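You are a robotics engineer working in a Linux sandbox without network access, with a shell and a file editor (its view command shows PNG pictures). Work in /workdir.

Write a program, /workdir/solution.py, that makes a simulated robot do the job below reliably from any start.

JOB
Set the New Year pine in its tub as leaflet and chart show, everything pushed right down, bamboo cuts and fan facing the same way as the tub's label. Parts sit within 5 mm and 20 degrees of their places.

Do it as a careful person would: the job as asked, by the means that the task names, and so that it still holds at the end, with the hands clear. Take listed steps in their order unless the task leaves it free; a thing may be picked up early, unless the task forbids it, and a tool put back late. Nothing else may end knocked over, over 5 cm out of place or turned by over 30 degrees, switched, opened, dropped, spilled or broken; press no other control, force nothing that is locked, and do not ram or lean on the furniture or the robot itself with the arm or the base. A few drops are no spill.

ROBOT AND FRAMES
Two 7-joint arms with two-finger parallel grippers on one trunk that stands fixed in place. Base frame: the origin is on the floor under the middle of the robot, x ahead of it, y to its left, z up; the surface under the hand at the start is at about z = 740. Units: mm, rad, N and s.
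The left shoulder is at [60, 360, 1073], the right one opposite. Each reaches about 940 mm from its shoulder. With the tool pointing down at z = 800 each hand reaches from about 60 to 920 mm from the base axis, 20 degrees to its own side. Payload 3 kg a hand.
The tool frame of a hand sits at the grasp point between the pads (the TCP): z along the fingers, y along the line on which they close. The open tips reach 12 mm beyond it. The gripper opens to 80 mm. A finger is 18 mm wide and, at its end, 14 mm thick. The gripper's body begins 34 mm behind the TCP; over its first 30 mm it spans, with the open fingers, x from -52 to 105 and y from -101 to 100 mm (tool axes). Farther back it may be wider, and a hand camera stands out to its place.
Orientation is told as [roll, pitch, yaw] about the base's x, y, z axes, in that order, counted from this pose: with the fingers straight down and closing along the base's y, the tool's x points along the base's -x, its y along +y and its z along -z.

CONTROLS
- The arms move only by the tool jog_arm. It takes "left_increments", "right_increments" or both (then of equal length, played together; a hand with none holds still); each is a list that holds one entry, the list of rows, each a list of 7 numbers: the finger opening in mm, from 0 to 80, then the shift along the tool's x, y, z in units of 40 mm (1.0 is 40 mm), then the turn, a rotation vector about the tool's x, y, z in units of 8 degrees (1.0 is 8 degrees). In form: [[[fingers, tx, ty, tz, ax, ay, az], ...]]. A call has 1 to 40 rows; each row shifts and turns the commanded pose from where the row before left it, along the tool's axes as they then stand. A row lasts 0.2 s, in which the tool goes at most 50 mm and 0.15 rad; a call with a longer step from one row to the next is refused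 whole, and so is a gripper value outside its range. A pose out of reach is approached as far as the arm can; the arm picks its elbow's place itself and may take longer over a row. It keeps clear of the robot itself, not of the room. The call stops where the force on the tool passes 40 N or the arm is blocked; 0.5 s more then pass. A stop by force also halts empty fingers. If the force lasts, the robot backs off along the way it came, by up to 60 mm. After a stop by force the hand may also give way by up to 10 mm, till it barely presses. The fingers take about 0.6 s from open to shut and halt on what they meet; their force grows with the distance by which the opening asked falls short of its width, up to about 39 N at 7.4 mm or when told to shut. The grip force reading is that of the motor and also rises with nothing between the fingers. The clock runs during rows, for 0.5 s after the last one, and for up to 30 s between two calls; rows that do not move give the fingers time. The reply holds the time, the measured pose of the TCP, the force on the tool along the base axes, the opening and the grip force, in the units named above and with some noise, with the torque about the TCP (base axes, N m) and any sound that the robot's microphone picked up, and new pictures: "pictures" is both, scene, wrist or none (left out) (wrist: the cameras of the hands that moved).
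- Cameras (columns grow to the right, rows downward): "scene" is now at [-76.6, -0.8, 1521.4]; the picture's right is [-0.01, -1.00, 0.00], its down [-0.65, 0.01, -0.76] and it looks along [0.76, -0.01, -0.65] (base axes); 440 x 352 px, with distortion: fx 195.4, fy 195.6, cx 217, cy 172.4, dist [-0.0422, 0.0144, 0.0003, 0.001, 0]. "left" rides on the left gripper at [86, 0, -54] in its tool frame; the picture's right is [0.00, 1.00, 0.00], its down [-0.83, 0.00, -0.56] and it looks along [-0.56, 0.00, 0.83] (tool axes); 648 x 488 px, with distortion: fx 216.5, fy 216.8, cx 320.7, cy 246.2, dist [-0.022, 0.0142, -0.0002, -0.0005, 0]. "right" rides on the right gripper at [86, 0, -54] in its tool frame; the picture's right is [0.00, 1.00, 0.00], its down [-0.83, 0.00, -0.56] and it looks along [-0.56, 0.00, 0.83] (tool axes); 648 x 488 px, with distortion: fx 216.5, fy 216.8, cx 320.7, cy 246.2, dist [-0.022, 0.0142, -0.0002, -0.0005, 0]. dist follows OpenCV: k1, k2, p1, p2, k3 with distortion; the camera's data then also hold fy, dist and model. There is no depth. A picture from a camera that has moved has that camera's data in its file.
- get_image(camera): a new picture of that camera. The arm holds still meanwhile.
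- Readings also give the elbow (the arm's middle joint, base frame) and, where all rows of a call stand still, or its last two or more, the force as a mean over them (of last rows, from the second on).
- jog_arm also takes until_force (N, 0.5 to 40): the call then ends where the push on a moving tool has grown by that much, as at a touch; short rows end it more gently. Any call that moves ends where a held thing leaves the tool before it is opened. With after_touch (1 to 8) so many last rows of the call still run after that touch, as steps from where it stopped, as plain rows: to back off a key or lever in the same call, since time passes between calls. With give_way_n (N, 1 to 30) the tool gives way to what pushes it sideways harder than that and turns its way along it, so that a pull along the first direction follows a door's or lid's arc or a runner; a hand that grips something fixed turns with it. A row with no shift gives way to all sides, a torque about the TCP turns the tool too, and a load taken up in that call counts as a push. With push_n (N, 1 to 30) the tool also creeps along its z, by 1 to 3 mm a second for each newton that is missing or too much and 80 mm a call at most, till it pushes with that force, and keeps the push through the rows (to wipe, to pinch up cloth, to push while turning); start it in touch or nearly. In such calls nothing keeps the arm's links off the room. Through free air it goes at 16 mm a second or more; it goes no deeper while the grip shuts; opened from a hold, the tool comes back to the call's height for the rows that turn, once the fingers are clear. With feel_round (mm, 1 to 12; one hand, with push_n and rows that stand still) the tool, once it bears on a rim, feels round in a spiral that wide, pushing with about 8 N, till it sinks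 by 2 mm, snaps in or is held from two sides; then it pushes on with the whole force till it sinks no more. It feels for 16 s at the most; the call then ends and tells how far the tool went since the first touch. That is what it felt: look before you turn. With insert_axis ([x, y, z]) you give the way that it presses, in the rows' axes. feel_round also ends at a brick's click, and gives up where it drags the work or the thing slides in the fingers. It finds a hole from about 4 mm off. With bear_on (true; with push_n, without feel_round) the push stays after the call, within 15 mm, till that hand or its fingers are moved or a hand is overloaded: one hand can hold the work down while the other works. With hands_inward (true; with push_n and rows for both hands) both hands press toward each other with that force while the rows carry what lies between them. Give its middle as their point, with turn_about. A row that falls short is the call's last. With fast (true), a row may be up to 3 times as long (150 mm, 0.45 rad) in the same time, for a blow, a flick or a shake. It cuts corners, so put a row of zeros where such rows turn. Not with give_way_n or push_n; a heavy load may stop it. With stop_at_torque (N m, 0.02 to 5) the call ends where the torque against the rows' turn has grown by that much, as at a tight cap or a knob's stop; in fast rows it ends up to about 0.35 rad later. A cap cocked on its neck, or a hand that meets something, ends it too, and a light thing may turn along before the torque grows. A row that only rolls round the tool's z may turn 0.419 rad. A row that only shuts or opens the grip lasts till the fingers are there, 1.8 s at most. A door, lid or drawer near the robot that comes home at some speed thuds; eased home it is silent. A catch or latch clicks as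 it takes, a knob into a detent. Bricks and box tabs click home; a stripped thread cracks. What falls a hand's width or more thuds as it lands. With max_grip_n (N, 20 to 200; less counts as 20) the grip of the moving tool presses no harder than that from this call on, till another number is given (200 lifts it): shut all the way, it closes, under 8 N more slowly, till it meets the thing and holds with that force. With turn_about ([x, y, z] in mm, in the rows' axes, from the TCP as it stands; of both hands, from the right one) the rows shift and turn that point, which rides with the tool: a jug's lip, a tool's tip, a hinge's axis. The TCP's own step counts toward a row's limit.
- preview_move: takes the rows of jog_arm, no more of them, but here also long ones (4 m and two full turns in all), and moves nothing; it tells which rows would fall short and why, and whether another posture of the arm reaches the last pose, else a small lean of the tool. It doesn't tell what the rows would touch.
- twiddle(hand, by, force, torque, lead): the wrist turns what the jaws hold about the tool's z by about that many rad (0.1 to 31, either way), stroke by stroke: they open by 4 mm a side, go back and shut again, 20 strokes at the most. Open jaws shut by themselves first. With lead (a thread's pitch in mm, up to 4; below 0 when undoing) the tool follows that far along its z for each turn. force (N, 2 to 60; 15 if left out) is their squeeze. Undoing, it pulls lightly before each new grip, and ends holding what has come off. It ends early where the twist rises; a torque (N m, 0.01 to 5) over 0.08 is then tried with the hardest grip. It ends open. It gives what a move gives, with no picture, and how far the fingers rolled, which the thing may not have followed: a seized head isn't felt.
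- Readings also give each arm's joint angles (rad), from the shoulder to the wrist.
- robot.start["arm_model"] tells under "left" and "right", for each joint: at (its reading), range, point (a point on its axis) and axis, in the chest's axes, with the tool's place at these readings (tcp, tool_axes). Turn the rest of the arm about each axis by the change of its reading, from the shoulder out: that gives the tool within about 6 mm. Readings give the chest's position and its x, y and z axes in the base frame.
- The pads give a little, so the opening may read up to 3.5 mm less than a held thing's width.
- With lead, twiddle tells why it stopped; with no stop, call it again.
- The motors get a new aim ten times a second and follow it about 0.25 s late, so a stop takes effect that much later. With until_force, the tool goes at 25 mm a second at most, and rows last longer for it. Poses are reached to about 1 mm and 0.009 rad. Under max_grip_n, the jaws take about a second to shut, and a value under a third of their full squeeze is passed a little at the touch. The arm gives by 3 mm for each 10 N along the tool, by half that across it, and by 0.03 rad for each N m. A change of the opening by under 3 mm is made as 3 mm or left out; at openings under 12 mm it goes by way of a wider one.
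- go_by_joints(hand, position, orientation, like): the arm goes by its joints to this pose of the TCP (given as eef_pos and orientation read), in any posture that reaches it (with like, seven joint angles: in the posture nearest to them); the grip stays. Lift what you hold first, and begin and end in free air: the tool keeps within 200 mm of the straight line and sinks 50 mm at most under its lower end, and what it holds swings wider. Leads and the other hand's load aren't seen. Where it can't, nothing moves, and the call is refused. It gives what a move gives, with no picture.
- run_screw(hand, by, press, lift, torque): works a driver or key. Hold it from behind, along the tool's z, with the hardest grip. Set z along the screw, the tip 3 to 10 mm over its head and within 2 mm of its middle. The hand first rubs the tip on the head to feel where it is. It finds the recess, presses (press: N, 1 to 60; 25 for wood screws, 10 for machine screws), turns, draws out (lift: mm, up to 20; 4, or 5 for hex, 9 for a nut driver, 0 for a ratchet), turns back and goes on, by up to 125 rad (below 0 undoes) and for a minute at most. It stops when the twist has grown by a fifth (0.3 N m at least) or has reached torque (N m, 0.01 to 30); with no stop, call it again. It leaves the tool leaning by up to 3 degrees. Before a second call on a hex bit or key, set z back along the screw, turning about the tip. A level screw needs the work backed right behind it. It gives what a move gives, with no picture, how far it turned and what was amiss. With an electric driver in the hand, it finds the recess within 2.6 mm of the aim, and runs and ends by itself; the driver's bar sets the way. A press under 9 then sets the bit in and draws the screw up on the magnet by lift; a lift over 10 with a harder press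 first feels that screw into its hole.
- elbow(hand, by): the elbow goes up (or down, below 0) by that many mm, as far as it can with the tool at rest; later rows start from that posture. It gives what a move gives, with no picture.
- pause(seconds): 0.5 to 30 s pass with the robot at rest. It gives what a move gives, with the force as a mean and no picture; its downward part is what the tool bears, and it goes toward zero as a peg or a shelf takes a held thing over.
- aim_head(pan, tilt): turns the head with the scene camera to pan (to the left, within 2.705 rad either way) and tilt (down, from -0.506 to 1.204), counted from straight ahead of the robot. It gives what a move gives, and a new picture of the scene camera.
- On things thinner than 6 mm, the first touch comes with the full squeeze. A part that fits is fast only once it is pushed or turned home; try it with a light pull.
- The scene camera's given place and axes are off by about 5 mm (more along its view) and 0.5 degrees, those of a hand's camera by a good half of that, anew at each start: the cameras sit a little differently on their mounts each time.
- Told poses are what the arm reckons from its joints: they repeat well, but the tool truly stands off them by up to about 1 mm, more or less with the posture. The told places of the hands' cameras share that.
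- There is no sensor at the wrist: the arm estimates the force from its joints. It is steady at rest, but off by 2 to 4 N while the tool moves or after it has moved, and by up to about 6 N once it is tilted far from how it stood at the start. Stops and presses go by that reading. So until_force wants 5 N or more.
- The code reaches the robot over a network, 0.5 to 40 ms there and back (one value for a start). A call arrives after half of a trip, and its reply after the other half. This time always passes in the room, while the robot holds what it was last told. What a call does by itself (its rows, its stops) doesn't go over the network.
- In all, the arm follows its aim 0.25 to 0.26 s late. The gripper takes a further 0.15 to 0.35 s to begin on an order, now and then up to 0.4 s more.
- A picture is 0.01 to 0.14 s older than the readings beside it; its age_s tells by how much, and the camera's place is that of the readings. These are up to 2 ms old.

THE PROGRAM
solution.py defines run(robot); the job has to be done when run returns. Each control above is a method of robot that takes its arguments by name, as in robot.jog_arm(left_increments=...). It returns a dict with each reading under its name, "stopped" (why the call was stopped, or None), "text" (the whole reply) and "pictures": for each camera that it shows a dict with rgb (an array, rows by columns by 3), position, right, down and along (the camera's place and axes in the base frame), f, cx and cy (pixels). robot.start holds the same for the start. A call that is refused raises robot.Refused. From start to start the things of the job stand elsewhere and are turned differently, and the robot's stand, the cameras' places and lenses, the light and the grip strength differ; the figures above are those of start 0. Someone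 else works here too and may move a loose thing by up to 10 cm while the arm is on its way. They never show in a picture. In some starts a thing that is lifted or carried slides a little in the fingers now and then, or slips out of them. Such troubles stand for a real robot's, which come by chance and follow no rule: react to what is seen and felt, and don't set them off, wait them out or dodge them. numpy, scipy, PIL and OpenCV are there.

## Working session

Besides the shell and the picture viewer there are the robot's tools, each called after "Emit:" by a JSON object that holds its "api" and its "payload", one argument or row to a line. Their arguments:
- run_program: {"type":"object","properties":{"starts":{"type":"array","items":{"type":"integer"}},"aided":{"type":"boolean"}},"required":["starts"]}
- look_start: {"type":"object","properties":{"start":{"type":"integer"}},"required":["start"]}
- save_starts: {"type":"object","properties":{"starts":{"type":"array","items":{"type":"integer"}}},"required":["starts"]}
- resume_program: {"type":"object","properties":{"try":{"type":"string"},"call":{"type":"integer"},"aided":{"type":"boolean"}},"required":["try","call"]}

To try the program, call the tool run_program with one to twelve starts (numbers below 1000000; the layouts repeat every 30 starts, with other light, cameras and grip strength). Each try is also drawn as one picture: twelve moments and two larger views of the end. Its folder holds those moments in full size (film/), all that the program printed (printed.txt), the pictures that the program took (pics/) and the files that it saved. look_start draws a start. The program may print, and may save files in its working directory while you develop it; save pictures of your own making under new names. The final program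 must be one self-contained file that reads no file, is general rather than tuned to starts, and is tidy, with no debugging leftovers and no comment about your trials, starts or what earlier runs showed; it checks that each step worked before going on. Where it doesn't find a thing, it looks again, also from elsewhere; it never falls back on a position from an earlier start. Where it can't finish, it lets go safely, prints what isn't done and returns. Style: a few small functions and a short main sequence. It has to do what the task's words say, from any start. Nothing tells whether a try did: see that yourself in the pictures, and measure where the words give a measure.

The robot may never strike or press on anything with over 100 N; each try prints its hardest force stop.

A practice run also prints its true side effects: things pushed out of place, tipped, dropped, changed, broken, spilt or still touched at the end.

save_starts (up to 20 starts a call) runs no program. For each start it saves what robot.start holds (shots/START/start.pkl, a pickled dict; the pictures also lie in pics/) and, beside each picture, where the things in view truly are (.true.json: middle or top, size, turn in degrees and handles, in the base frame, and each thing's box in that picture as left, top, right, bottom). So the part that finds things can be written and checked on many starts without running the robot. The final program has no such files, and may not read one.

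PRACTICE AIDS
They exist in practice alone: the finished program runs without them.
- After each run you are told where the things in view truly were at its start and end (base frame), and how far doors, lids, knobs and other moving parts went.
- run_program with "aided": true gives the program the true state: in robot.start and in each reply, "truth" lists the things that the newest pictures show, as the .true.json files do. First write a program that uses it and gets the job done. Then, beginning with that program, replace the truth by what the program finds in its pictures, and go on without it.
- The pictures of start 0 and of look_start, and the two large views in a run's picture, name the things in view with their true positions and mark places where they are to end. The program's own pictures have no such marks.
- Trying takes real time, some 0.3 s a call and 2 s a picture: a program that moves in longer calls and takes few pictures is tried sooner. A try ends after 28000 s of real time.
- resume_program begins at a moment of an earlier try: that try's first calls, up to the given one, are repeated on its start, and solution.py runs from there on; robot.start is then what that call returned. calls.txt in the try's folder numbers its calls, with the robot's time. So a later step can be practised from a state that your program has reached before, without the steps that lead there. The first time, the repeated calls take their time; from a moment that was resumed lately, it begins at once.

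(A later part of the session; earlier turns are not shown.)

```bash
cd /workdir; grep -h -E "PREVIEW|SHORT" runs/014_*/dev.txt | cut -c1-420 | head -20; grep -h -E "=====|free|touch|END|!!!|STOP" runs/014_start2/dev.txt | sed 's/  */ /g'
```

```text
    PREVIEW {'stopped': None, 'text': 'every row is in reach', 'every row is in reach': '', 'pictures': {}}
    PREVIEW {'stopped': None, 'text': 'left hand would fall short: row 20 (row 20: joint 1 at its end (1 is at the shoulder); short by 6.0 mm and 0.0 rad; another posture of the arm reaches the last pose)', 'left hand would fall short': 'row 20 (row 20: joint 1 at its end (1 is at the shoulder); short by 6.0 mm and 0.0 rad; another posture of the arm reaches the last pose)', 'pictures': {}}
    290 SHORT left [-5.67  0.21 -2.36] [ 855.27  113.89 1082.56] [ 2.85 -1.34 -1.64  0.74 -0.7   1.3  -1.09]
    PREVIEW {'stopped': None, 'text': 'left hand would fall short: row 3 (row 3: joint 6 at its end (1 is at the shoulder); short by 22.0 mm and 0.0 rad; another posture of the arm reaches the last pose)', 'left hand would fall short': 'row 3 (row 3: joint 6 at its end (1 is at the shoulder); short by 22.0 mm and 0.0 rad; another posture of the arm reaches the last pose)', 'pictures': {}}
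    318 SHORT left [ -0.1  -21.3    0.47] [549.   277.   910.83] [-1.92 -0.36  2.19  2.76 -0.01 -0.57  0.42]
    319 SHORT left [-9.27 -0.76 19.11] [576.97 220.46 865.79] [-1.94 -0.52  2.29  2.65  0.02 -0.58  0.54]
    PREVIEW {'stopped': None, 'text': 'left hand would fall short: row 1, 2, 3, 4, 5 (row 1: joint 6 at its end (1 is at the shoulder); short by 9.0 mm and 0.0 rad; another posture of the arm reaches the last pose)', 'left hand would fall short': 'row 1, 2, 3, 4, 5 (row 1: joint 6 at its end (1 is at the shoulder); short by 9.0 mm and 0.0 rad; another posture of the arm reaches the last pose)', 'pictures': {}}
    321 SHORT left [-49.27  -0.64  58.81] [621.97 220.44 820.79] [-1.99 -0.53  2.34  2.63  0.03 -0.58  0.53]
    PREVIEW {'stopped': None, 'text': 'left hand would fall short: row 3 (row 3: joint 6 at its end (1 is at the shoulder); short by 17.0 mm and 0.0 rad; another posture of the arm reaches the last pose)', 'left hand would fall short': 'row 3 (row 3: joint 6 at its end (1 is at the shoulder); short by 17.0 mm and 0.0 rad; another posture of the arm reaches the last pose)', 'pictures': {}}
    342 SHORT left [ -0.7  -16.8    0.37] [549.   277.   910.83] [-1.93 -0.36  2.2   2.76 -0.01 -0.58  0.42]
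    PREVIEW {'stopped': None, 'text': 'left hand would fall short: row 4 (row 4: joint 6 at its end (1 is at the shoulder); short by 13.0 mm and 0.0 rad; another posture of the arm reaches the last pose)', 'left hand would fall short': 'row 4 (row 4: joint 6 at its end (1 is at the shoulder); short by 13.0 mm and 0.0 rad; another posture of the arm reaches the last pose)', 'pictures': {}}
    344 SHORT left [-5.61 -0.7  11.4 ] [577.31 220.2  865.8 ] [-1.99 -0.54  2.35  2.63  0.06 -0.58  0.53]
    PREVIEW {'stopped': None, 'text': 'left hand would fall short: row 1, 2, 3 (row 1: joint 6 at its end (1 is at the shoulder); short by 9.0 mm and 0.0 rad; another posture of the arm reaches the last pose)', 'left hand would fall short': 'row 1, 2, 3 (row 1: joint 6 at its end (1 is at the shoulder); short by 9.0 mm and 0.0 rad; another posture of the arm reaches the last pose)', 'pictures': {}}
    346 SHORT left [-43.11  -1.39  50.4 ] [622.31 220.59 820.8 ] [-2.01 -0.56  2.36  2.6   0.04 -0.57  0.54]
    PREVIEW {'stopped': None, 'text': 'left hand would fall short: row 3 (row 3: joint 6 at its end (1 is at the shoulder); short by 20.0 mm and 0.0 rad; another posture of the arm reaches the last pose)', 'left hand would fall short': 'row 3 (row 3: joint 6 at its end (1 is at the shoulder); short by 20.0 mm and 0.0 rad; another posture of the arm reaches the last pose)', 'pictures': {}}
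    368 SHORT left [  0.7  -20.    -0.13] [549.   277.   910.83] [-1.94 -0.36  2.21  2.76 -0.   -0.57  0.41]
    369 SHORT left [-11.36  -0.9   22.1 ] [576.16 220.4  865.8 ] [-1.93 -0.5   2.29  2.66  0.05 -0.57  0.51]
    PREVIEW {'stopped': None, 'text': 'left hand would fall short: row 1, 2, 3, 4, 5 (row 1: joint 6 at its end (1 is at the shoulder); short by 10.0 mm and 0.0 rad; another posture of the arm reaches the last pose)', 'left hand would fall short': 'row 1, 2, 3, 4, 5 (row 1: joint 6 at its end (1 is at the shoulder); short by 10.0 mm and 0.0 rad; another posture of the arm reaches the last pose)', 'pictures': {}}
    371 SHORT left [-50.56  -0.97  62.  ] [621.16 220.37 820.8 ] [-1.96 -0.52  2.31  2.64  0.04 -0.58  0.53]
    PREVIEW {'stopped': None, 'text': 'left hand would fall short: row 3 (row 3: joint 6 at its end (1 is at the shoulder); short by 18.0 mm and 0.0 rad; another posture of the arm reaches the last pose)', 'left hand would fall short': 'row 3 (row 3: joint 6 at its end (1 is at the shoulder); short by 18.0 mm and 0.0 rad; another posture of the arm reaches the last pose)', 'pictures': {}}
===== 0 tall bamboo left 61.2
 71 free [-0.12 -0.01 69.16] [ 0.1 -0.24] [0.1, -3.1, -1.1]
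 73 free [ 0.51 0.87 57.47] [-0.05 0.1 ] [1.1, -2.7, -0.4]
 74 free [ 0.44 -1.09 36.08] [-0.16 0.13] [-0.5, -0.6, -0.2]
 75 touch [ 0.31 -0.76 1.08] [-0.15 0.17] [0.6, -0.9, 0.7]
 END [0.57 0.69 0. ] tilt 0 yaw -1.0 [790.0, 1090.0] tub [755.0, -22.0] -31.0
===== 1 short bamboo left 121.3
 116 free [-0.69 -0.36 69.59] [0.18 0.16] [-0.1, -3.0, -0.3]
 118 free [ 0.89 -0.2 57.72] [-0.27 -0.14] [0.1, 0.2, 0.5]
 119 free [-0.07 0.02 36.29] [0.12 0.17] [0.1, -0.6, 1.6]
 120 touch [ 0.48 0.29 -0.21] [0.16 0.08] [-0.3, 0.5, 2.2]
 END [ 0.24 0.04 -0.5 ] tilt 0 yaw 0.0 [790.0, 995.0] tub [755.0, -22.0] -31.0
===== 2 medium bamboo left 185.1
 162 free [ 0.64 0.27 70.03] [-0.13 -0.13] [-1.5, 0.2, 0.0]
 164 free [ 0.31 0.42 56.83] [-0.13 -0.13] [-0.1, -0.8, 0.7]
 165 free [-1.11 -0.83 37.02] [0.37 0.15] [-0.4, -1.2, 0.4]
 166 touch [-0.9 0.09 0.61] [ 0.33 -0.03] [-0.4, -1.1, 2.4]
 END [0.19 0.32 0. ] tilt 0 yaw 0.0 [790.0, 1040.0] tub [755.0, -22.0] -31.0
===== 3 pine sprig right 243.2
 208 free [-0.59 0.79 70.33] [ 0.18 -0.08] [0.8, 0.5, 0.5]
 210 free [-0.18 0.1 57.43] [ 0.18 -0.08] [1.6, -2.1, -0.8]
 211 free [ 1.11 0.31 35.25] [-0.33 0.03] [1.8, 0.5, 0.4]
 212 touch [ 1.34 0.41 -1.65] [-0.36 0.05] [1.1, -1.0, 1.2]
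 END [ 0.24 -1.13 -0.5 ] tilt 0 yaw 18.0 [790.0, 995.0] tub [755.0, -22.0] -31.0
===== 4 pine sprig right 301.1
 252 free [-0.5 0.48 69.51] [ 0.17 -0.18] [1.6, -1.4, 0.1]
 254 free [-0.02 0.57 57.41] [ 0.06 -0.21] [1.7, -1.9, -0.5]
 255 free [ 0.21 -0.66 36.13] [-0.25 0.14] [1.6, -0.9, -1.2]
 256 touch [ 0.53 -1.03 -1.76] [-0.48 0.11] [1.9, 0.0, 2.8]
 END [-1. -0.84 -0.5 ] tilt 0 yaw 26.0 [790.0, 995.0] tub [755.0, -22.0] -31.0
===== 5 pine sprig left 358.6
 291 free [-0.8 0.5 69.76] [ 0.41 -0.1 ] [-0.1, -0.9, -0.2]
 293 free [ 1.46 -0.07 57.59] [-0.39 0.06] [-0.7, -0.7, 1.2]
 294 free [-0.04 0.67 35.76] [ 0.13 -0.21] [-1.2, -1.2, 0.4]
 295 touch [ 0.2 0.47 -0.64] [ 0.13 -0.21] [-1.0, -0.4, 1.2]
 END [ 0.47 -0.27 -0.5 ] tilt 0 yaw -9.0 [790.0, 995.0] tub [755.0, -22.0] -31.0
===== 6 gold fan left 413.0
!!! gold fan: the fingers did not close on it
!!! gold fan: the fingers did not close on it
!!! gold fan: the fingers did not close on it
!!! gold fan: the fingers did not close on it
!!! gold fan: the fingers did not close on it
!!! Traceback (most recent call last):
```

```bash
cd /workdir; cat dev/core.py
```

```text
"""Set up the New Year pine: find the tub and each part by camera, and plant the parts in the leaflet's order.

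Poses are 4x4 matrices in the base frame, in mm; angles are in degrees. The tub's frame lies in the middle of its
top, with x pointing away from the label. A part's frame lies at its foot, with z up the part and x away from its face.
"""
from collections import namedtuple

import cv2
import numpy as np
from numpy.linalg import inv, norm
from scipy.ndimage import gaussian_filter, map_coordinates
from scipy.optimize import least_squares
from scipy.spatial.transform import Rotation

UP = np.array([0.0, 0.0, 1.0])
FINGERS_DOWN = np.diag([-1.0, 1.0, -1.0, 1.0])
TABLE, TUB_HEIGHT, TUB_RADIUS, HOLE_DEPTH = 740, 100, 82, 50
HOLDER_FLOOR, HOLDER_DEPTH = 8, 34
TRIES = 5

# The chart: x, y and radius of each hole in the tub's frame. The fan's hole is a slot.
HOLES = {'tall': (46, 0, 15.6), 'medium': (12, 18.5, 15.6), 'short': (12, -18.5, 15.6),
         'left pine': (20, 59, 6.6), 'right pine': (20, -59, 6.6), 'fan': (-16, 0, 0),
         'rosette': (-56, 0, 6.6), 'berry': (-28, -52, 6.6), 'plum': (-28, 52, 6.6)}

# Colours as log(green / red), log(blue / green) and log(green).
COLOURS = {'cane': (0.3, -0.9, 4.6), 'cut': (-0.05, -0.12, 5.3), 'stem': (0.2, -0.55, 4.1), 'needles': (0.1, -0.2, 2.9),
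           'pink': (-0.35, 0.05, 4.9), 'red': (-1.4, -0.2, 3.4), 'purple': (-0.62, 0.4, 4.0), 'gold': (-0.28, -0.9, 4.9)}

# width: where it is gripped; shaft: length of its plain lower end; mix: weights of red, green and blue in which that
# end looks dark; bands: colour, lower and upper height and half width of the stretches by which the part is known.
Part = namedtuple('Part', 'name length width shaft radius tip mix bands')


def bamboo(name, length):
    return Part(name, length, 30, length - 60, 14.5, (3, 0.8, 0.8), (1, -0.5, 0),
                [('cane', 60, 100, 15), ('cane', length - 80, length - 62, 15), ('cut', length - 38, length - 14, 0)])


def sprig(name, length, width, shaft, colour, low):
    return Part(name, length, width, shaft, 6, (7, 0.45, 0.45), (1, 0, 0), [('stem', 36, shaft - 18, 6), (colour, low, length - 8, width / 2)])


PINE = sprig('pine sprig', 205, 40, 84, 'needles', 120)
FAN = Part('gold fan', 134, 12, 88, 0, (4, 0.3, 0.95), (0, 1, 0), [('red', 56, 86, 6), ('gold', 96, 104, 12)])

# The hand takes the part `below` its top and `back` from its axis, with the fingers `dip` under the level. It heads
# `pick` to the left of the part's x, and `place` to the left of the tub's x, so as to clear the neighbours.
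Step = namedtuple('Step', 'part side hole below back dip pick place')
STEPS = [Step(bamboo('tall bamboo', 300), 'left', 'tall', 52, 3, 57, -15, -15),
         Step(bamboo('short bamboo', 205), 'left', 'short', 54, 4, 45, -8, -8),
         Step(bamboo('medium bamboo', 250), 'left', 'medium', 50, 3, 52, -30, -30),
         Step(PINE, 'right', 'right pine', 22, 3, 47, 35, 52),
         # Only the left hand can set the left pine; the right hand passes it over by way of a free hole.
         Step(PINE, 'right', 'rosette', 22, 3, 50, -5, 20),
         Step(PINE, 'left', 'left pine', 22, 3, 47, -25, -56),
         Step(FAN, 'left', 'fan', 60, 6, 45, 0, 0),
         Step(sprig('purple rosette', 97, 48, 66, 'purple', 80), 'right', 'rosette', 10, 2, 50, 5, 0),
         Step(sprig('red berry sprig', 163, 34, 84, 'red', 108), 'right', 'berry', 22, 2, 50, 10, 20),
         Step(sprig('plum blossom sprig', 183, 35, 84, 'pink', 112), 'right', 'plum', 22, 2, 50, 5, 12)]


class Setback(Exception):
    """A step did not work."""


# ---------------------------------------------------------------- poses

def frame(position=(0, 0, 0), turn=(0, 0, 0)):
    pose = np.eye(4)
    pose[:3, :3], pose[:3, 3] = Rotation.from_rotvec(turn, degrees=True).as_matrix(), position
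    return pose


def upright(position, yaw):
    return frame(position, (0, 0, yaw))


def tool_at(position, yaw, dip):
    return upright(position, yaw) @ frame(turn=(0, dip - 90, 0)) @ FINGERS_DOWN


def placed(pose, points):
    return np.asarray(points) @ pose[:3, :3].T + pose[:3, 3]


def unit(vectors):
    return vectors / norm(vectors, axis=-1, keepdims=True)


def backed(tool, back, up, left=0):
    """The tool's pose shifted against its heading, upward and to its left."""
    ahead = unit(tool[:3, 2] * [1, 1, 0])
    return frame(up * UP - back * ahead + left * np.cross(UP, ahead)) @ tool


def raised(pose, height):
    return frame(max(height - pose[2, 3], 0) * UP) @ pose


# ---------------------------------------------------------------- pictures

class View:
    """A picture and the pose of the camera that took it."""

    def __init__(self, picture, pose):
        self.rgb, self.pose = np.asarray(picture['rgb'], np.float32), pose
        self.focal = np.array([picture['f'], picture.get('fy', picture['f'])])
        self.centre = np.array([picture['cx'], picture['cy']])
        self.dist = picture.get('dist', [0] * 5)

    def project(self, points, remount=np.eye(4)):
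        seen = placed(inv(self.pose @ remount), points)
        x, y = np.moveaxis(seen[..., :2] / np.maximum(seen[..., 2:], 1), -1, 0)
        k1, k2, p1, p2, k3 = self.dist
        r2 = np.minimum(x * x + y * y, 4)
        gain = 1 + r2 * (k1 + r2 * (k2 + r2 * k3))
        return np.stack([x * gain + 2 * p1 * x * y + p2 * (r2 + 2 * x * x),
                         y * gain + 2 * p2 * x * y + p1 * (r2 + 2 * y * y)], -1) * self.focal + self.centre

    def tones(self):
        red, green, blue = np.moveaxis(np.log(gaussian_filter(self.rgb, (0.7, 0.7, 0)) + 12), -1, 0)
        return np.stack([green - red, blue - green, green], -1)

    def likeness(self, colour):
        return np.exp(-0.5 * (((self.tones() - COLOURS[colour]) / (0.27, 0.27, 0.7)) ** 2).sum(-1))


def sample(image, pixels, outside=0.0):
    return map_coordinates(image, [pixels[..., 1], pixels[..., 0]], order=1, cval=outside)


def find_edges(image, pixels, outward, reach):
    """The strongest step from dark to light within reach of each pixel, and how far it is to be trusted."""
    steps = np.arange(-reach - 1, reach + 1.01, 0.25)
    lines = pixels[:, None] + steps[:, None] * outward[:, None]
    profile = np.mean([sample(image, lines + k * outward[:, None, ::-1] * [1, -1], np.nan) for k in (-1, 0, 1)], 0)
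    rise, steps = np.nan_to_num(profile[:, 8:] - profile[:, :-8]), steps[4:-4]
    peak, top = steps[rise.argmax(1)], rise.max(1)
    weight = np.clip(rise - 0.6 * top[:, None], 0, None) * (np.abs(steps - peak[:, None]) <= 1.5) + 1e-9
    found = pixels + (weight @ steps / weight.sum(1))[:, None] * outward
    return found, ((top > 4) & (np.abs(peak) < reach)) * np.minimum(top / 15, 1)


def fit_outlines(outlines, images, spread, reaches):
    """The correction x that lays the outlines of something dark on the images' edges, and the share that fits in each.

    outlines(x) gives, for each image, pairs of pixels that point clockwise round the dark area. spread is x's likely size.
    """
    count, spread = len(spread), np.r_[spread, [0.7] * len(images)]  # blur lets an outline swell or shrink a little
    x = 0 * spread
    for reach in reaches:
        marks = []
        for image, (pixels, onward) in zip(images, outlines(x[:count])):
            outward = unit(onward - pixels)[:, ::-1] * [1, -1]
            marks.append((outward, *find_edges(image, pixels, outward, reach)))

        def misses(x):
            return [(((pixels - found) * outward).sum(1) + swell, trust)
                    for (pixels, _), (outward, found, trust), swell in zip(outlines(x[:count]), marks, x[count:])]

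        def residuals(x):
            return np.concatenate([trust * miss / (1 + (6 * miss / reach) ** 2) ** 0.25 for miss, trust in misses(x)] + [x / spread])

        x = least_squares(residuals, x, x_scale=spread, max_nfev=15).x
    return x[:count], np.array([np.mean((np.abs(miss) < 1) & (trust > 0)) for miss, trust in misses(x)])


# ---------------------------------------------------------------- the tub

def rims(holes):
    """Pairs of points that point clockwise round the holes, in the tub's frame."""
    pairs = []
    for x, y, radius in (HOLES[name] for name in holes):
        turns = np.linspace(0, -2 * np.pi, 24 if radius > 10 else 16, endpoint=False) + [[0], [-0.01]]
        ring = np.stack([np.cos(turns), np.sin(turns), 0 * turns], -1)
        pairs.append([x, y, 0] + (radius * ring if radius else [3.1, 6.6, 0] * ring / np.abs(ring).max(-1, keepdims=True)))
    return np.concatenate(pairs, 1)


def spot_tub(views, holes, top):
    """The tub's rough pose: a green disc at that height with the chart's pattern of dark holes."""
    plan = np.stack(np.meshgrid(np.arange(450, 1000, 2.0), np.arange(-330, 330, 2.0), top, indexing='ij'), -1)[:, :, 0]
    green = np.mean([sample(np.clip(view.tones()[..., 0] / 0.1, -1, 1), view.project(plan)) for view in views], 0)
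    light = np.mean([sample(view.tones()[..., 2], view.project(plan), 4.5) for view in views], 0)
    distance = 2 * np.hypot(*np.mgrid[-50:51, -50:51])

    def contrast(image, inner, outer):
        core, ring = distance < inner - 1, (distance > inner + 1) & (distance < outer)
        return cv2.filter2D(image, -1, core / core.sum() - ring / ring.sum())

    middle = np.unravel_index(contrast(green, TUB_RADIUS, 98).argmax(), green.shape)
    i, j, yaw = np.meshgrid(middle[0] + np.arange(-7, 8), middle[1] + np.arange(-7, 8), np.radians(np.arange(-180, 180, 1.5)))
    score = 0
    for x, y, radius in (HOLES[name] for name in holes):
        dark = np.minimum(-contrast(light, radius or 5, radius + 8), 0.7)
        score = score + map_coordinates(dark, [i + (x * np.cos(yaw) - y * np.sin(yaw)) / 2,
                                               j + (x * np.sin(yaw) + y * np.cos(yaw)) / 2], order=1)
    best = score.argmax()
    return upright(plan[0, 0] + [2 * i.flat[best], 2 * j.flat[best], 0], np.degrees(yaw.flat[best]))


def fit_tub(views, tub, holes, spread, reaches):
    """The tub's pose from the holes' rims, the error of the camera's mount, and the share of the rims that fits."""
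    pairs = rims(holes)

    def corrected(x):
        return tub @ upright(x[:3], x[3]), frame(x[4:7], x[7:]) if len(x) > 4 else np.eye(4)

    def outlines(x):
        pose, remount = corrected(x)
        return [view.project(placed(pose, pairs), remount) for view in views]

    x, shares = fit_outlines(outlines, [view.rgb[..., 1] for view in views], spread, reaches)
    return *corrected(x), shares


# ---------------------------------------------------------------- the parts

def resemblance(views, part, feet, standing_free=True):
    """How well the part's bands show above each of these feet; a part that stands free shows none of it beside it."""
    scores = np.zeros((len(part.bands), len(feet)))
    for view in views:
        aside = unit(np.cross(UP, feet - view.pose[:3, 3]))[:, None]
        for score, (colour, low, high, half) in zip(scores, part.bands):
            image, line = view.likeness(colour), feet[:, None] + np.linspace(low, high, 6)[:, None] * UP
            lanes = [(-half / 2, 0.5), (half / 2, 0.5)] + [(-half - 4, -0.4), (half + 4, -0.4)] * bool(half and standing_free)
            score += sum(gain * sample(image, view.project(line + shift * aside)).mean(1) for shift, gain in lanes)
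    return np.clip(scores / len(views), 0, 1).prod(0) ** (1 / len(scores))


def spot_part(views, part, tub, sign):
    """The rough foot of the part in a holder on that side of the table; of two alike, the one nearer the tub."""
    floor = tub[2, 3] - TUB_HEIGHT + HOLDER_FLOOR
    feet = np.stack(np.meshgrid(np.arange(550, 900, 3.0), sign * np.arange(60, 480, 3.0), floor), -1).reshape(-1, 3)
    distance = norm(feet[:, :2] - tub[:2, 3], axis=1)
    score = resemblance(views, part, feet) * (distance > TUB_RADIUS + 15)
    if score.max() < 0.2:
        return None
    if part is PINE:
        nearest = feet[np.where(score > 0.6 * score.max(), distance, np.inf).argmin()]
        score *= norm(feet - nearest, axis=1) < 40
    return feet[score.argmax()]


def silhouette(view, part, pose, low, high):
    """Pairs of points that point clockwise along the outline of the part's shaft between two heights, in its frame."""
    turns = np.linspace(0, 2 * np.pi, 48, endpoint=False)
    section = part.radius * np.c_[np.cos(turns), np.sin(turns)] if part.radius else np.array([(2.5, 6), (2.5, -6), (-2.5, -6), (-2.5, 6)])
    rings = [(low, 1), (high, 1)] if low else [(0, part.tip[1:]), (part.tip[0], 1), (high, 1)]
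    shape = np.array([(*point, z) for z, scale in rings for point in section * scale])
    seen = placed(inv(view.pose) @ pose, shape)
    corners = shape[cv2.convexHull(np.float32(seen[:, :2] / seen[:, 2:]), returnPoints=False)[:, 0]]
    sides = np.roll(corners, -1, 0) - corners
    ends = np.r_[0, np.cumsum(norm(sides, axis=1) * ((corners[:, 2] < 10) | (sides[:, 2] != 0)))]
    runs = np.arange(0.5, ends[-1], 1.5)
    k = np.searchsorted(ends, runs) - 1
    return corners[k] + ((runs - ends[k]) + [[0], [0.1]])[..., None] * unit(sides[k])


def fit_shaft(views, part, pose, span, pivot, spread):
    """The part's pose, shifted and leant about the pivot's height till its shaft fits the views, and the shares that fit."""
    pairs = [silhouette(view, part, pose, *span) for view in views]

    def corrected(x):
        return pose @ frame(x[:3] + pivot * UP, (*x[3:], 0)) @ frame(-pivot * UP)

    x, shares = fit_outlines(lambda x: [view.project(placed(corrected(x), pair)) for view, pair in zip(views, pairs)],
                             [view.rgb @ np.float32(part.mix) for view in views], spread, (14, 7, 4, 2.5, 2.5))
    return corrected(x), shares


def faced(views, part, pose):
    """The part's pose, turned about its axis to the way its cut or its leaf faces."""
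    if part.radius == 6:
        return pose
    poses = [pose @ upright((0, 0, 0), yaw) for yaw in np.arange(-45, 45, 0.5)]

    def seen(images, points):
        points = np.array([placed(turned, points) for turned in poses])
        return np.array([sample(image, view.project(points)) for view, image in zip(views, images)])

    if part is FAN:
        # The print on the leaf looks alike from all sides only in its true plane.
        leaf = [(-2, y, z) for y in range(-20, 21) for z in range(108, 129) if np.hypot(y, 1.3 * (z - 119)) < 20]
        tones = seen([gaussian_filter(view.rgb[..., 1], 0.7) for view in views], leaf)
        score = (unit(tones - tones.mean(-1, keepdims=True)).sum(0) ** 2).sum(-1)
    else:
        # The rim of the slanting cut is pale, with green cane right under it.
        rim = np.array([(-15 * np.cos(a), 15 * np.sin(a), part.length - 31 - 24 * np.cos(a)) for a in np.linspace(-1.2, 1.2, 25)])
        green = [view.likeness('cane') for view in views]
        levels = np.array([seen(green, rim + z * UP).mean((0, 2)) for z in range(-10, 11)])
        score = np.max([levels[k - 4:k].sum(0) - levels[k + 1:k + 5].sum(0) for k in range(4, 17)], 0)
    return poses[score.argmax()]


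# ---------------------------------------------------------------- the hands

class Hand:
    """One arm with its gripper and camera."""

    def __init__(self, robot, side):
        self.robot, self.side, self.sign = robot, side, 1 if side == 'left' else -1
        self.opening, self.bias, self.holding = 80, np.zeros(3), False
        self.read(robot.start)
        picture, camera = robot.start['pictures'][side], np.eye(4)
        camera[:3, :3] = Rotation.from_matrix(np.transpose([picture[k] for k in ('right', 'down', 'along')])).as_matrix()
        camera[:3, 3] = picture['position']
        self.mount = inv(self.pose) @ camera

    def read(self, reply):
        turn = Rotation.from_euler('xyz', reply[self.side + '_orientation']).as_rotvec(degrees=True)
        self.pose = frame(reply[self.side + '_eef_pos'] + self.bias, turn) @ FINGERS_DOWN
        self.gap, self.joints = reply[self.side + '_finger_gap'], np.array(reply[self.side + '_joint angles'])
        if self.holding and (self.gap < 5 or reply[self.side + '_grasp_force'] < 3 or 'left the tool' in (reply['stopped'] or '')):
            self.holding = False
            raise Setback('it slipped out of the fingers')
        return reply

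    def steps(self, way, pace):
        """Shifts and turns, in the units of a row, that go straight from pose to pose at `pace` mm a row."""
        steps = []
        for start, end in zip((self.pose, *way), way):
            shift, turn = (inv(start) @ end)[:3, 3], Rotation.from_matrix((inv(start) @ end)[:3, :3]).as_rotvec(degrees=True)
            count = int(max(norm(shift) / pace, norm(turn) / 7.5)) + 1
            steps += [(*shift @ frame(turn=turn * k / count)[:3, :3] / count / 40, *turn / count / 8) for k in range(count)]
        return steps

    def jog(self, steps, **options):
        rows = [[float(number) for number in (self.opening, *step)] for step in steps]
        for k in range(0, len(rows), 40):
            reply = self.read(self.robot.jog_arm(**{self.side + '_increments': [rows[k:k + 40]]}, **options))
            if reply['stopped']:
                break
        if reply['stopped'] and 'until_force' not in options:
            raise Setback(f'the {self.side} arm was stopped: {reply["stopped"]}')
        return reply

    def move(self, *way, pace=40, settle=False, **options):
        """Go along the way. With until_force, tell whether a touch ended the move."""
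        return bool(self.jog(self.steps(way, pace) + [np.zeros(6)] * 4 * settle, **options)['stopped'])

    def grip(self, opening):
        self.opening, self.holding = min(opening, 80), False
        self.jog([np.zeros(6)])

    def look(self, *way):
        """A view from the end of the way, once the arm has come to rest."""
        reply = self.jog(self.steps(way, 40) + [np.zeros(6)] * 5, pictures='wrist')
        return View(reply['pictures'][self.side], self.pose @ self.mount)

    def camera_at(self, position, yaw, dip):
        return tool_at(position, yaw, dip) @ frame(-self.mount[:3, 3])

    def park(self):
        """Wait high and to the side, and undo any twist that the arm has gathered."""
        pose = tool_at((450, 330 * self.sign, 1170), -15 * self.sign, 65)
        self.move(frame((*pose[:2, 3] - self.pose[:2, 3], 0)) @ raised(self.pose, 1090))
        if np.abs(self.joints[[0, 2, 4]]).max() > 1.2:
            orientation = Rotation.from_matrix((pose @ FINGERS_DOWN)[:3, :3]).as_euler('xyz')
            try:
                self.read(self.robot.go_by_joints(hand=self.side, position=pose[:3, 3].tolist(), orientation=orientation.tolist(),
                                                  like=[0.1, -0.7, 0.1, 2.7, 0, 0.7, 0.2]))
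            except self.robot.Refused:
                pass
        self.move(pose)

    def let_go(self, width):
        """Open the fingers and draw them off along themselves, then back and up."""
        self.grip(width + 16)
        clear = self.pose @ frame((0, 0, -60))
        self.move(clear, pace=20)
        return self.look(raised(backed(clear, 70, 30), 1060))

    def survey(self, y, attempt):
        """Three views of the table about that y; each attempt takes them from other places."""
        x, z = 450 - 20 * (attempt % 3), 1030 + 30 * (attempt % 3)
        return [self.look(self.camera_at((x, y + shift, z), -shift / 8, 65)) for shift in self.sign * np.array([100, 0, -100]) + 12 * (attempt % 2)]


# ---------------------------------------------------------------- the job

class Job:
    def __init__(self, robot):
        self.hands = {side: Hand(robot, side) for side in ('left', 'right')}
        self.tub, self.filled = None, {}

    def empty_holes(self):
        return [name for name in HOLES if name not in self.filled]

    def seat(self, hole, yaw=0):
        return self.tub @ upright((*HOLES[hole][:2], -HOLE_DEPTH), yaw)

    def calibrate(self):
        """Find the tub, learn from it how each camera sits on its hand, and make the two arms agree on its place."""
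        for hand in self.hands.values():
            hand.move(raised(hand.pose, 1120))
            hand.park()
        for attempt in range(TRIES):
            middle = spot_tub([hand.look() for hand in self.hands.values()], HOLES, TABLE + TUB_HEIGHT)[:3, 3]
            fits = [self.circle_tub(hand, middle + 8 * attempt * UP) for hand in self.hands.values()]
            (self.tub, _, left_shares), (other, _, right_shares) = fits
            if min(*left_shares, *right_shares) > 0.7 and norm(self.tub[:3, 3] - other[:3, 3]) < 5:
                for hand, (tub, remount, _) in zip(self.hands.values(), fits):
                    hand.mount, hand.bias = hand.mount @ remount, self.tub[:3, 3] - tub[:3, 3]
                    hand.pose = frame(hand.bias) @ hand.pose
                return
        raise Setback('the tub was not found')

    def circle_tub(self, hand, middle):
        views = [hand.look(hand.camera_at(placed(upright(middle, yaw * hand.sign), (-back, 0, up)), yaw * hand.sign, dip))
                 for yaw, dip, back, up in ((-50, 55, 130, 175), (-25, 88, 110, 190), (30, 55, 130, 175), (0, 45, 200, 130))]
        hand.move(raised(hand.pose, 1100))
        hand.park()
        guess = spot_tub(views, HOLES, TABLE + TUB_HEIGHT)
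        return fit_tub(views, guess, HOLES, (20, 20, 20, 10, 6, 6, 10, 0.6, 0.6, 0.6), (10, 5, 2.5, 2))

    def refind_tub(self, hand, attempt):
        """Look for the tub anew, by the holes that are still empty."""
        views = hand.survey(40 * hand.sign, attempt)
        hand.park()
        guess = spot_tub(views, self.empty_holes(), self.tub[2, 3])
        tub, _, shares = fit_tub(views, guess, self.empty_holes(), (3, 3, 0.1, 3), (4, 2, 2))
        if shares.max() < 0.5:
            raise Setback('the tub was not found again')
        self.tub = tub

    def find(self, step, attempt):
        """The rough pose of the step's part, and the depth to which it is sunk."""
        hand, part = self.hands[step.side], step.part
        waiting = [hole for hole, held in self.filled.items() if held is part and 'pine' not in hole]
        if waiting:
            if attempt:
                self.refind_tub(hand, attempt)
            return self.seat(waiting[0]), HOLE_DEPTH
        foot = spot_part(hand.survey(280 * hand.sign, attempt), part, self.tub, hand.sign)
        hand.move(raised(hand.pose, 1080))
        if foot is None:
            raise Setback('it was not found')
        return upright(foot, 0), HOLDER_DEPTH

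    def pick(self, step, attempt):
        """Grip the part and draw it out of its hole. Gives its pose in the tool's frame."""
        hand, part = self.hands[step.side], step.part
        pose, depth = self.find(step, attempt)
        grasp = upright((0, 0, part.length - step.below), step.pick) @ tool_at((-step.back, 0, 0), 0, step.dip)
        hand.move(raised(backed(pose @ grasp, 90, 90), 1060))
        views = [hand.look(backed(pose @ grasp, 70, 90, left)) for left in (-55, 55)]
        pose, shares = fit_shaft(views, part, pose, (depth + 6, part.shaft), depth, (8, 8, 0.01, 1, 1))
        if shares.min() < 0.4:
            raise Setback('it is not where it was seen')
        pose = faced(views, part, pose)
        hand.opening = min(part.width + 24, 80)
        hand.move(backed(pose @ grasp, 70, 90), backed(pose @ grasp, 45, 45))
        hand.move(pose @ grasp, pace=20, settle=True)
        hand.grip(0)
        if abs(hand.gap - part.width) > 7:
            raise Setback('the fingers did not close on it')
        hand.holding, self.origin, held = True, pose, inv(hand.pose) @ pose
        hand.move(pose @ frame((0, 0, depth + 8)) @ inv(held), pace=15)
        self.filled = {hole: other for hole, other in self.filled.items() if norm((self.seat(hole) - pose)[:3, 3]) > 10}
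        return held

    def measure(self, step, held):
        """Hold the part over the table's front, where both cameras see its foot, and measure how it sits in the fingers."""
        hand, other = (self.hands[side] for side in sorted(self.hands, key=lambda side: side != step.side))
        spot = np.array([545, 150 * hand.sign, TABLE + 30])
        station = upright(spot, -step.pick) @ inv(held)
        high = raised(hand.pose, station[2, 3] + (130 if hand.sign > 0 else 195))
        front = frame((min(520 - high[0, 3], 0), 0, 0)) @ high
        views = [hand.look(high, front, raised(station, high[2, 3] - 50), station)]
        yaw = 70 * hand.sign
        views.append(other.look(other.camera_at(placed(upright(spot, yaw), (-260, 0, 170)), yaw, 55)))
        other.park()
        pose, shares = fit_shaft(views, step.part, hand.pose @ held, (0, min(step.part.shaft - 20, 80)),
                                 step.part.length - step.below, (1, 1, 4, 1.5, 1.5))
        hand.move(raised(hand.pose, station[2, 3] + 130))
        if shares.min() < 0.4:
            raise Setback('its foot could not be measured')
        return inv(views[0].pose @ inv(hand.mount)) @ pose

    def aim(self, step, held):
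        """Bring the part up to its hole, and tell whether the camera finds the hole where it is expected."""
        hand, hole = self.hands[step.side], step.hole
        over = self.seat(hole, step.place - step.pick) @ frame(HOLE_DEPTH * UP) @ inv(held)
        ready = backed(over, 70, 60, 45 * (np.sign(HOLES[hole][1]) or hand.sign))
        view = hand.look(frame((min(540 - ready[0, 3], 0), 0, 0)) @ ready, ready)
        tub, _, shares = fit_tub([view], self.tub, self.empty_holes(), (2, 2, 0.01, 0.3), (8, 4, 2))
        tub, _, shares = fit_tub([view], tub, [hole], (2, 2, 0.01, 0.01), (2.5, 2))
        if shares[0] > 0.55:
            self.tub = tub
        return shares[0] > 0.55

    def insert(self, step, held):
        """Feel the part into its hole and push it down. Tells whether it met the bottom."""
        hand, seat = self.hands[step.side], self.seat(step.hole, step.place - step.pick)

        def tool(height, nudge=(0, 0)):
            return seat @ frame((*nudge, HOLE_DEPTH + height)) @ inv(held)

        def height():
            return (inv(seat) @ hand.pose @ held)[2, 3] - HOLE_DEPTH

        hand.move(tool(20), pace=25)
        for nudge in ((0, 0), (1.5, 0), (-1.5, 0), (0, 1.5), (0, -1.5)):
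            hand.move(tool(7, nudge), pace=10, settle=True)
            hand.move(tool(5, nudge), tool(-14, nudge), pace=1.2, until_force=6)
            if height() < -8:
                met = hand.move(frame(-50 * UP) @ hand.pose, pace=4, until_force=8)
                if met and height() < -30:
                    return True
            hand.move(frame((7 - height()) * UP) @ hand.pose, pace=10)
        hand.move(tool(20), backed(tool(60), 70, 0), pace=25)
        return False

    def plant(self, step, attempt):
        hand = self.hands[step.side]
        held = self.pick(step, attempt)
        for attempt in range(TRIES):
            held = self.measure(step, held)
            if self.aim(step, held) and self.insert(step, held):
                break
        else:
            raise Setback('it did not go into its hole')
        view = hand.let_go(step.part.width)
        self.filled[step.hole] = step.part
        if resemblance([view], step.part, self.seat(step.hole)[None, :3, 3], standing_free=False)[0] < 0.1:
            print('NOT SEEN')
        hand.park()

    def carry_out(self, step):
        hand = self.hands[step.side]
        for attempt in range(TRIES):
            try:
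                return self.plant(step, attempt)
            except Setback as setback:
                print(f'{step.part.name}: {setback}')
                if hand.holding:
                    raise
                hand.let_go(step.part.width + 8)
                hand.park()
        raise Setback('no try worked')


def yaw_of(pose):
    return np.degrees(np.arctan2(pose[1, 0], pose[0, 0]))


def run(robot):
    job = Job(robot)
    job.calibrate()
    for step in STEPS:
        job.carry_out(step)
```

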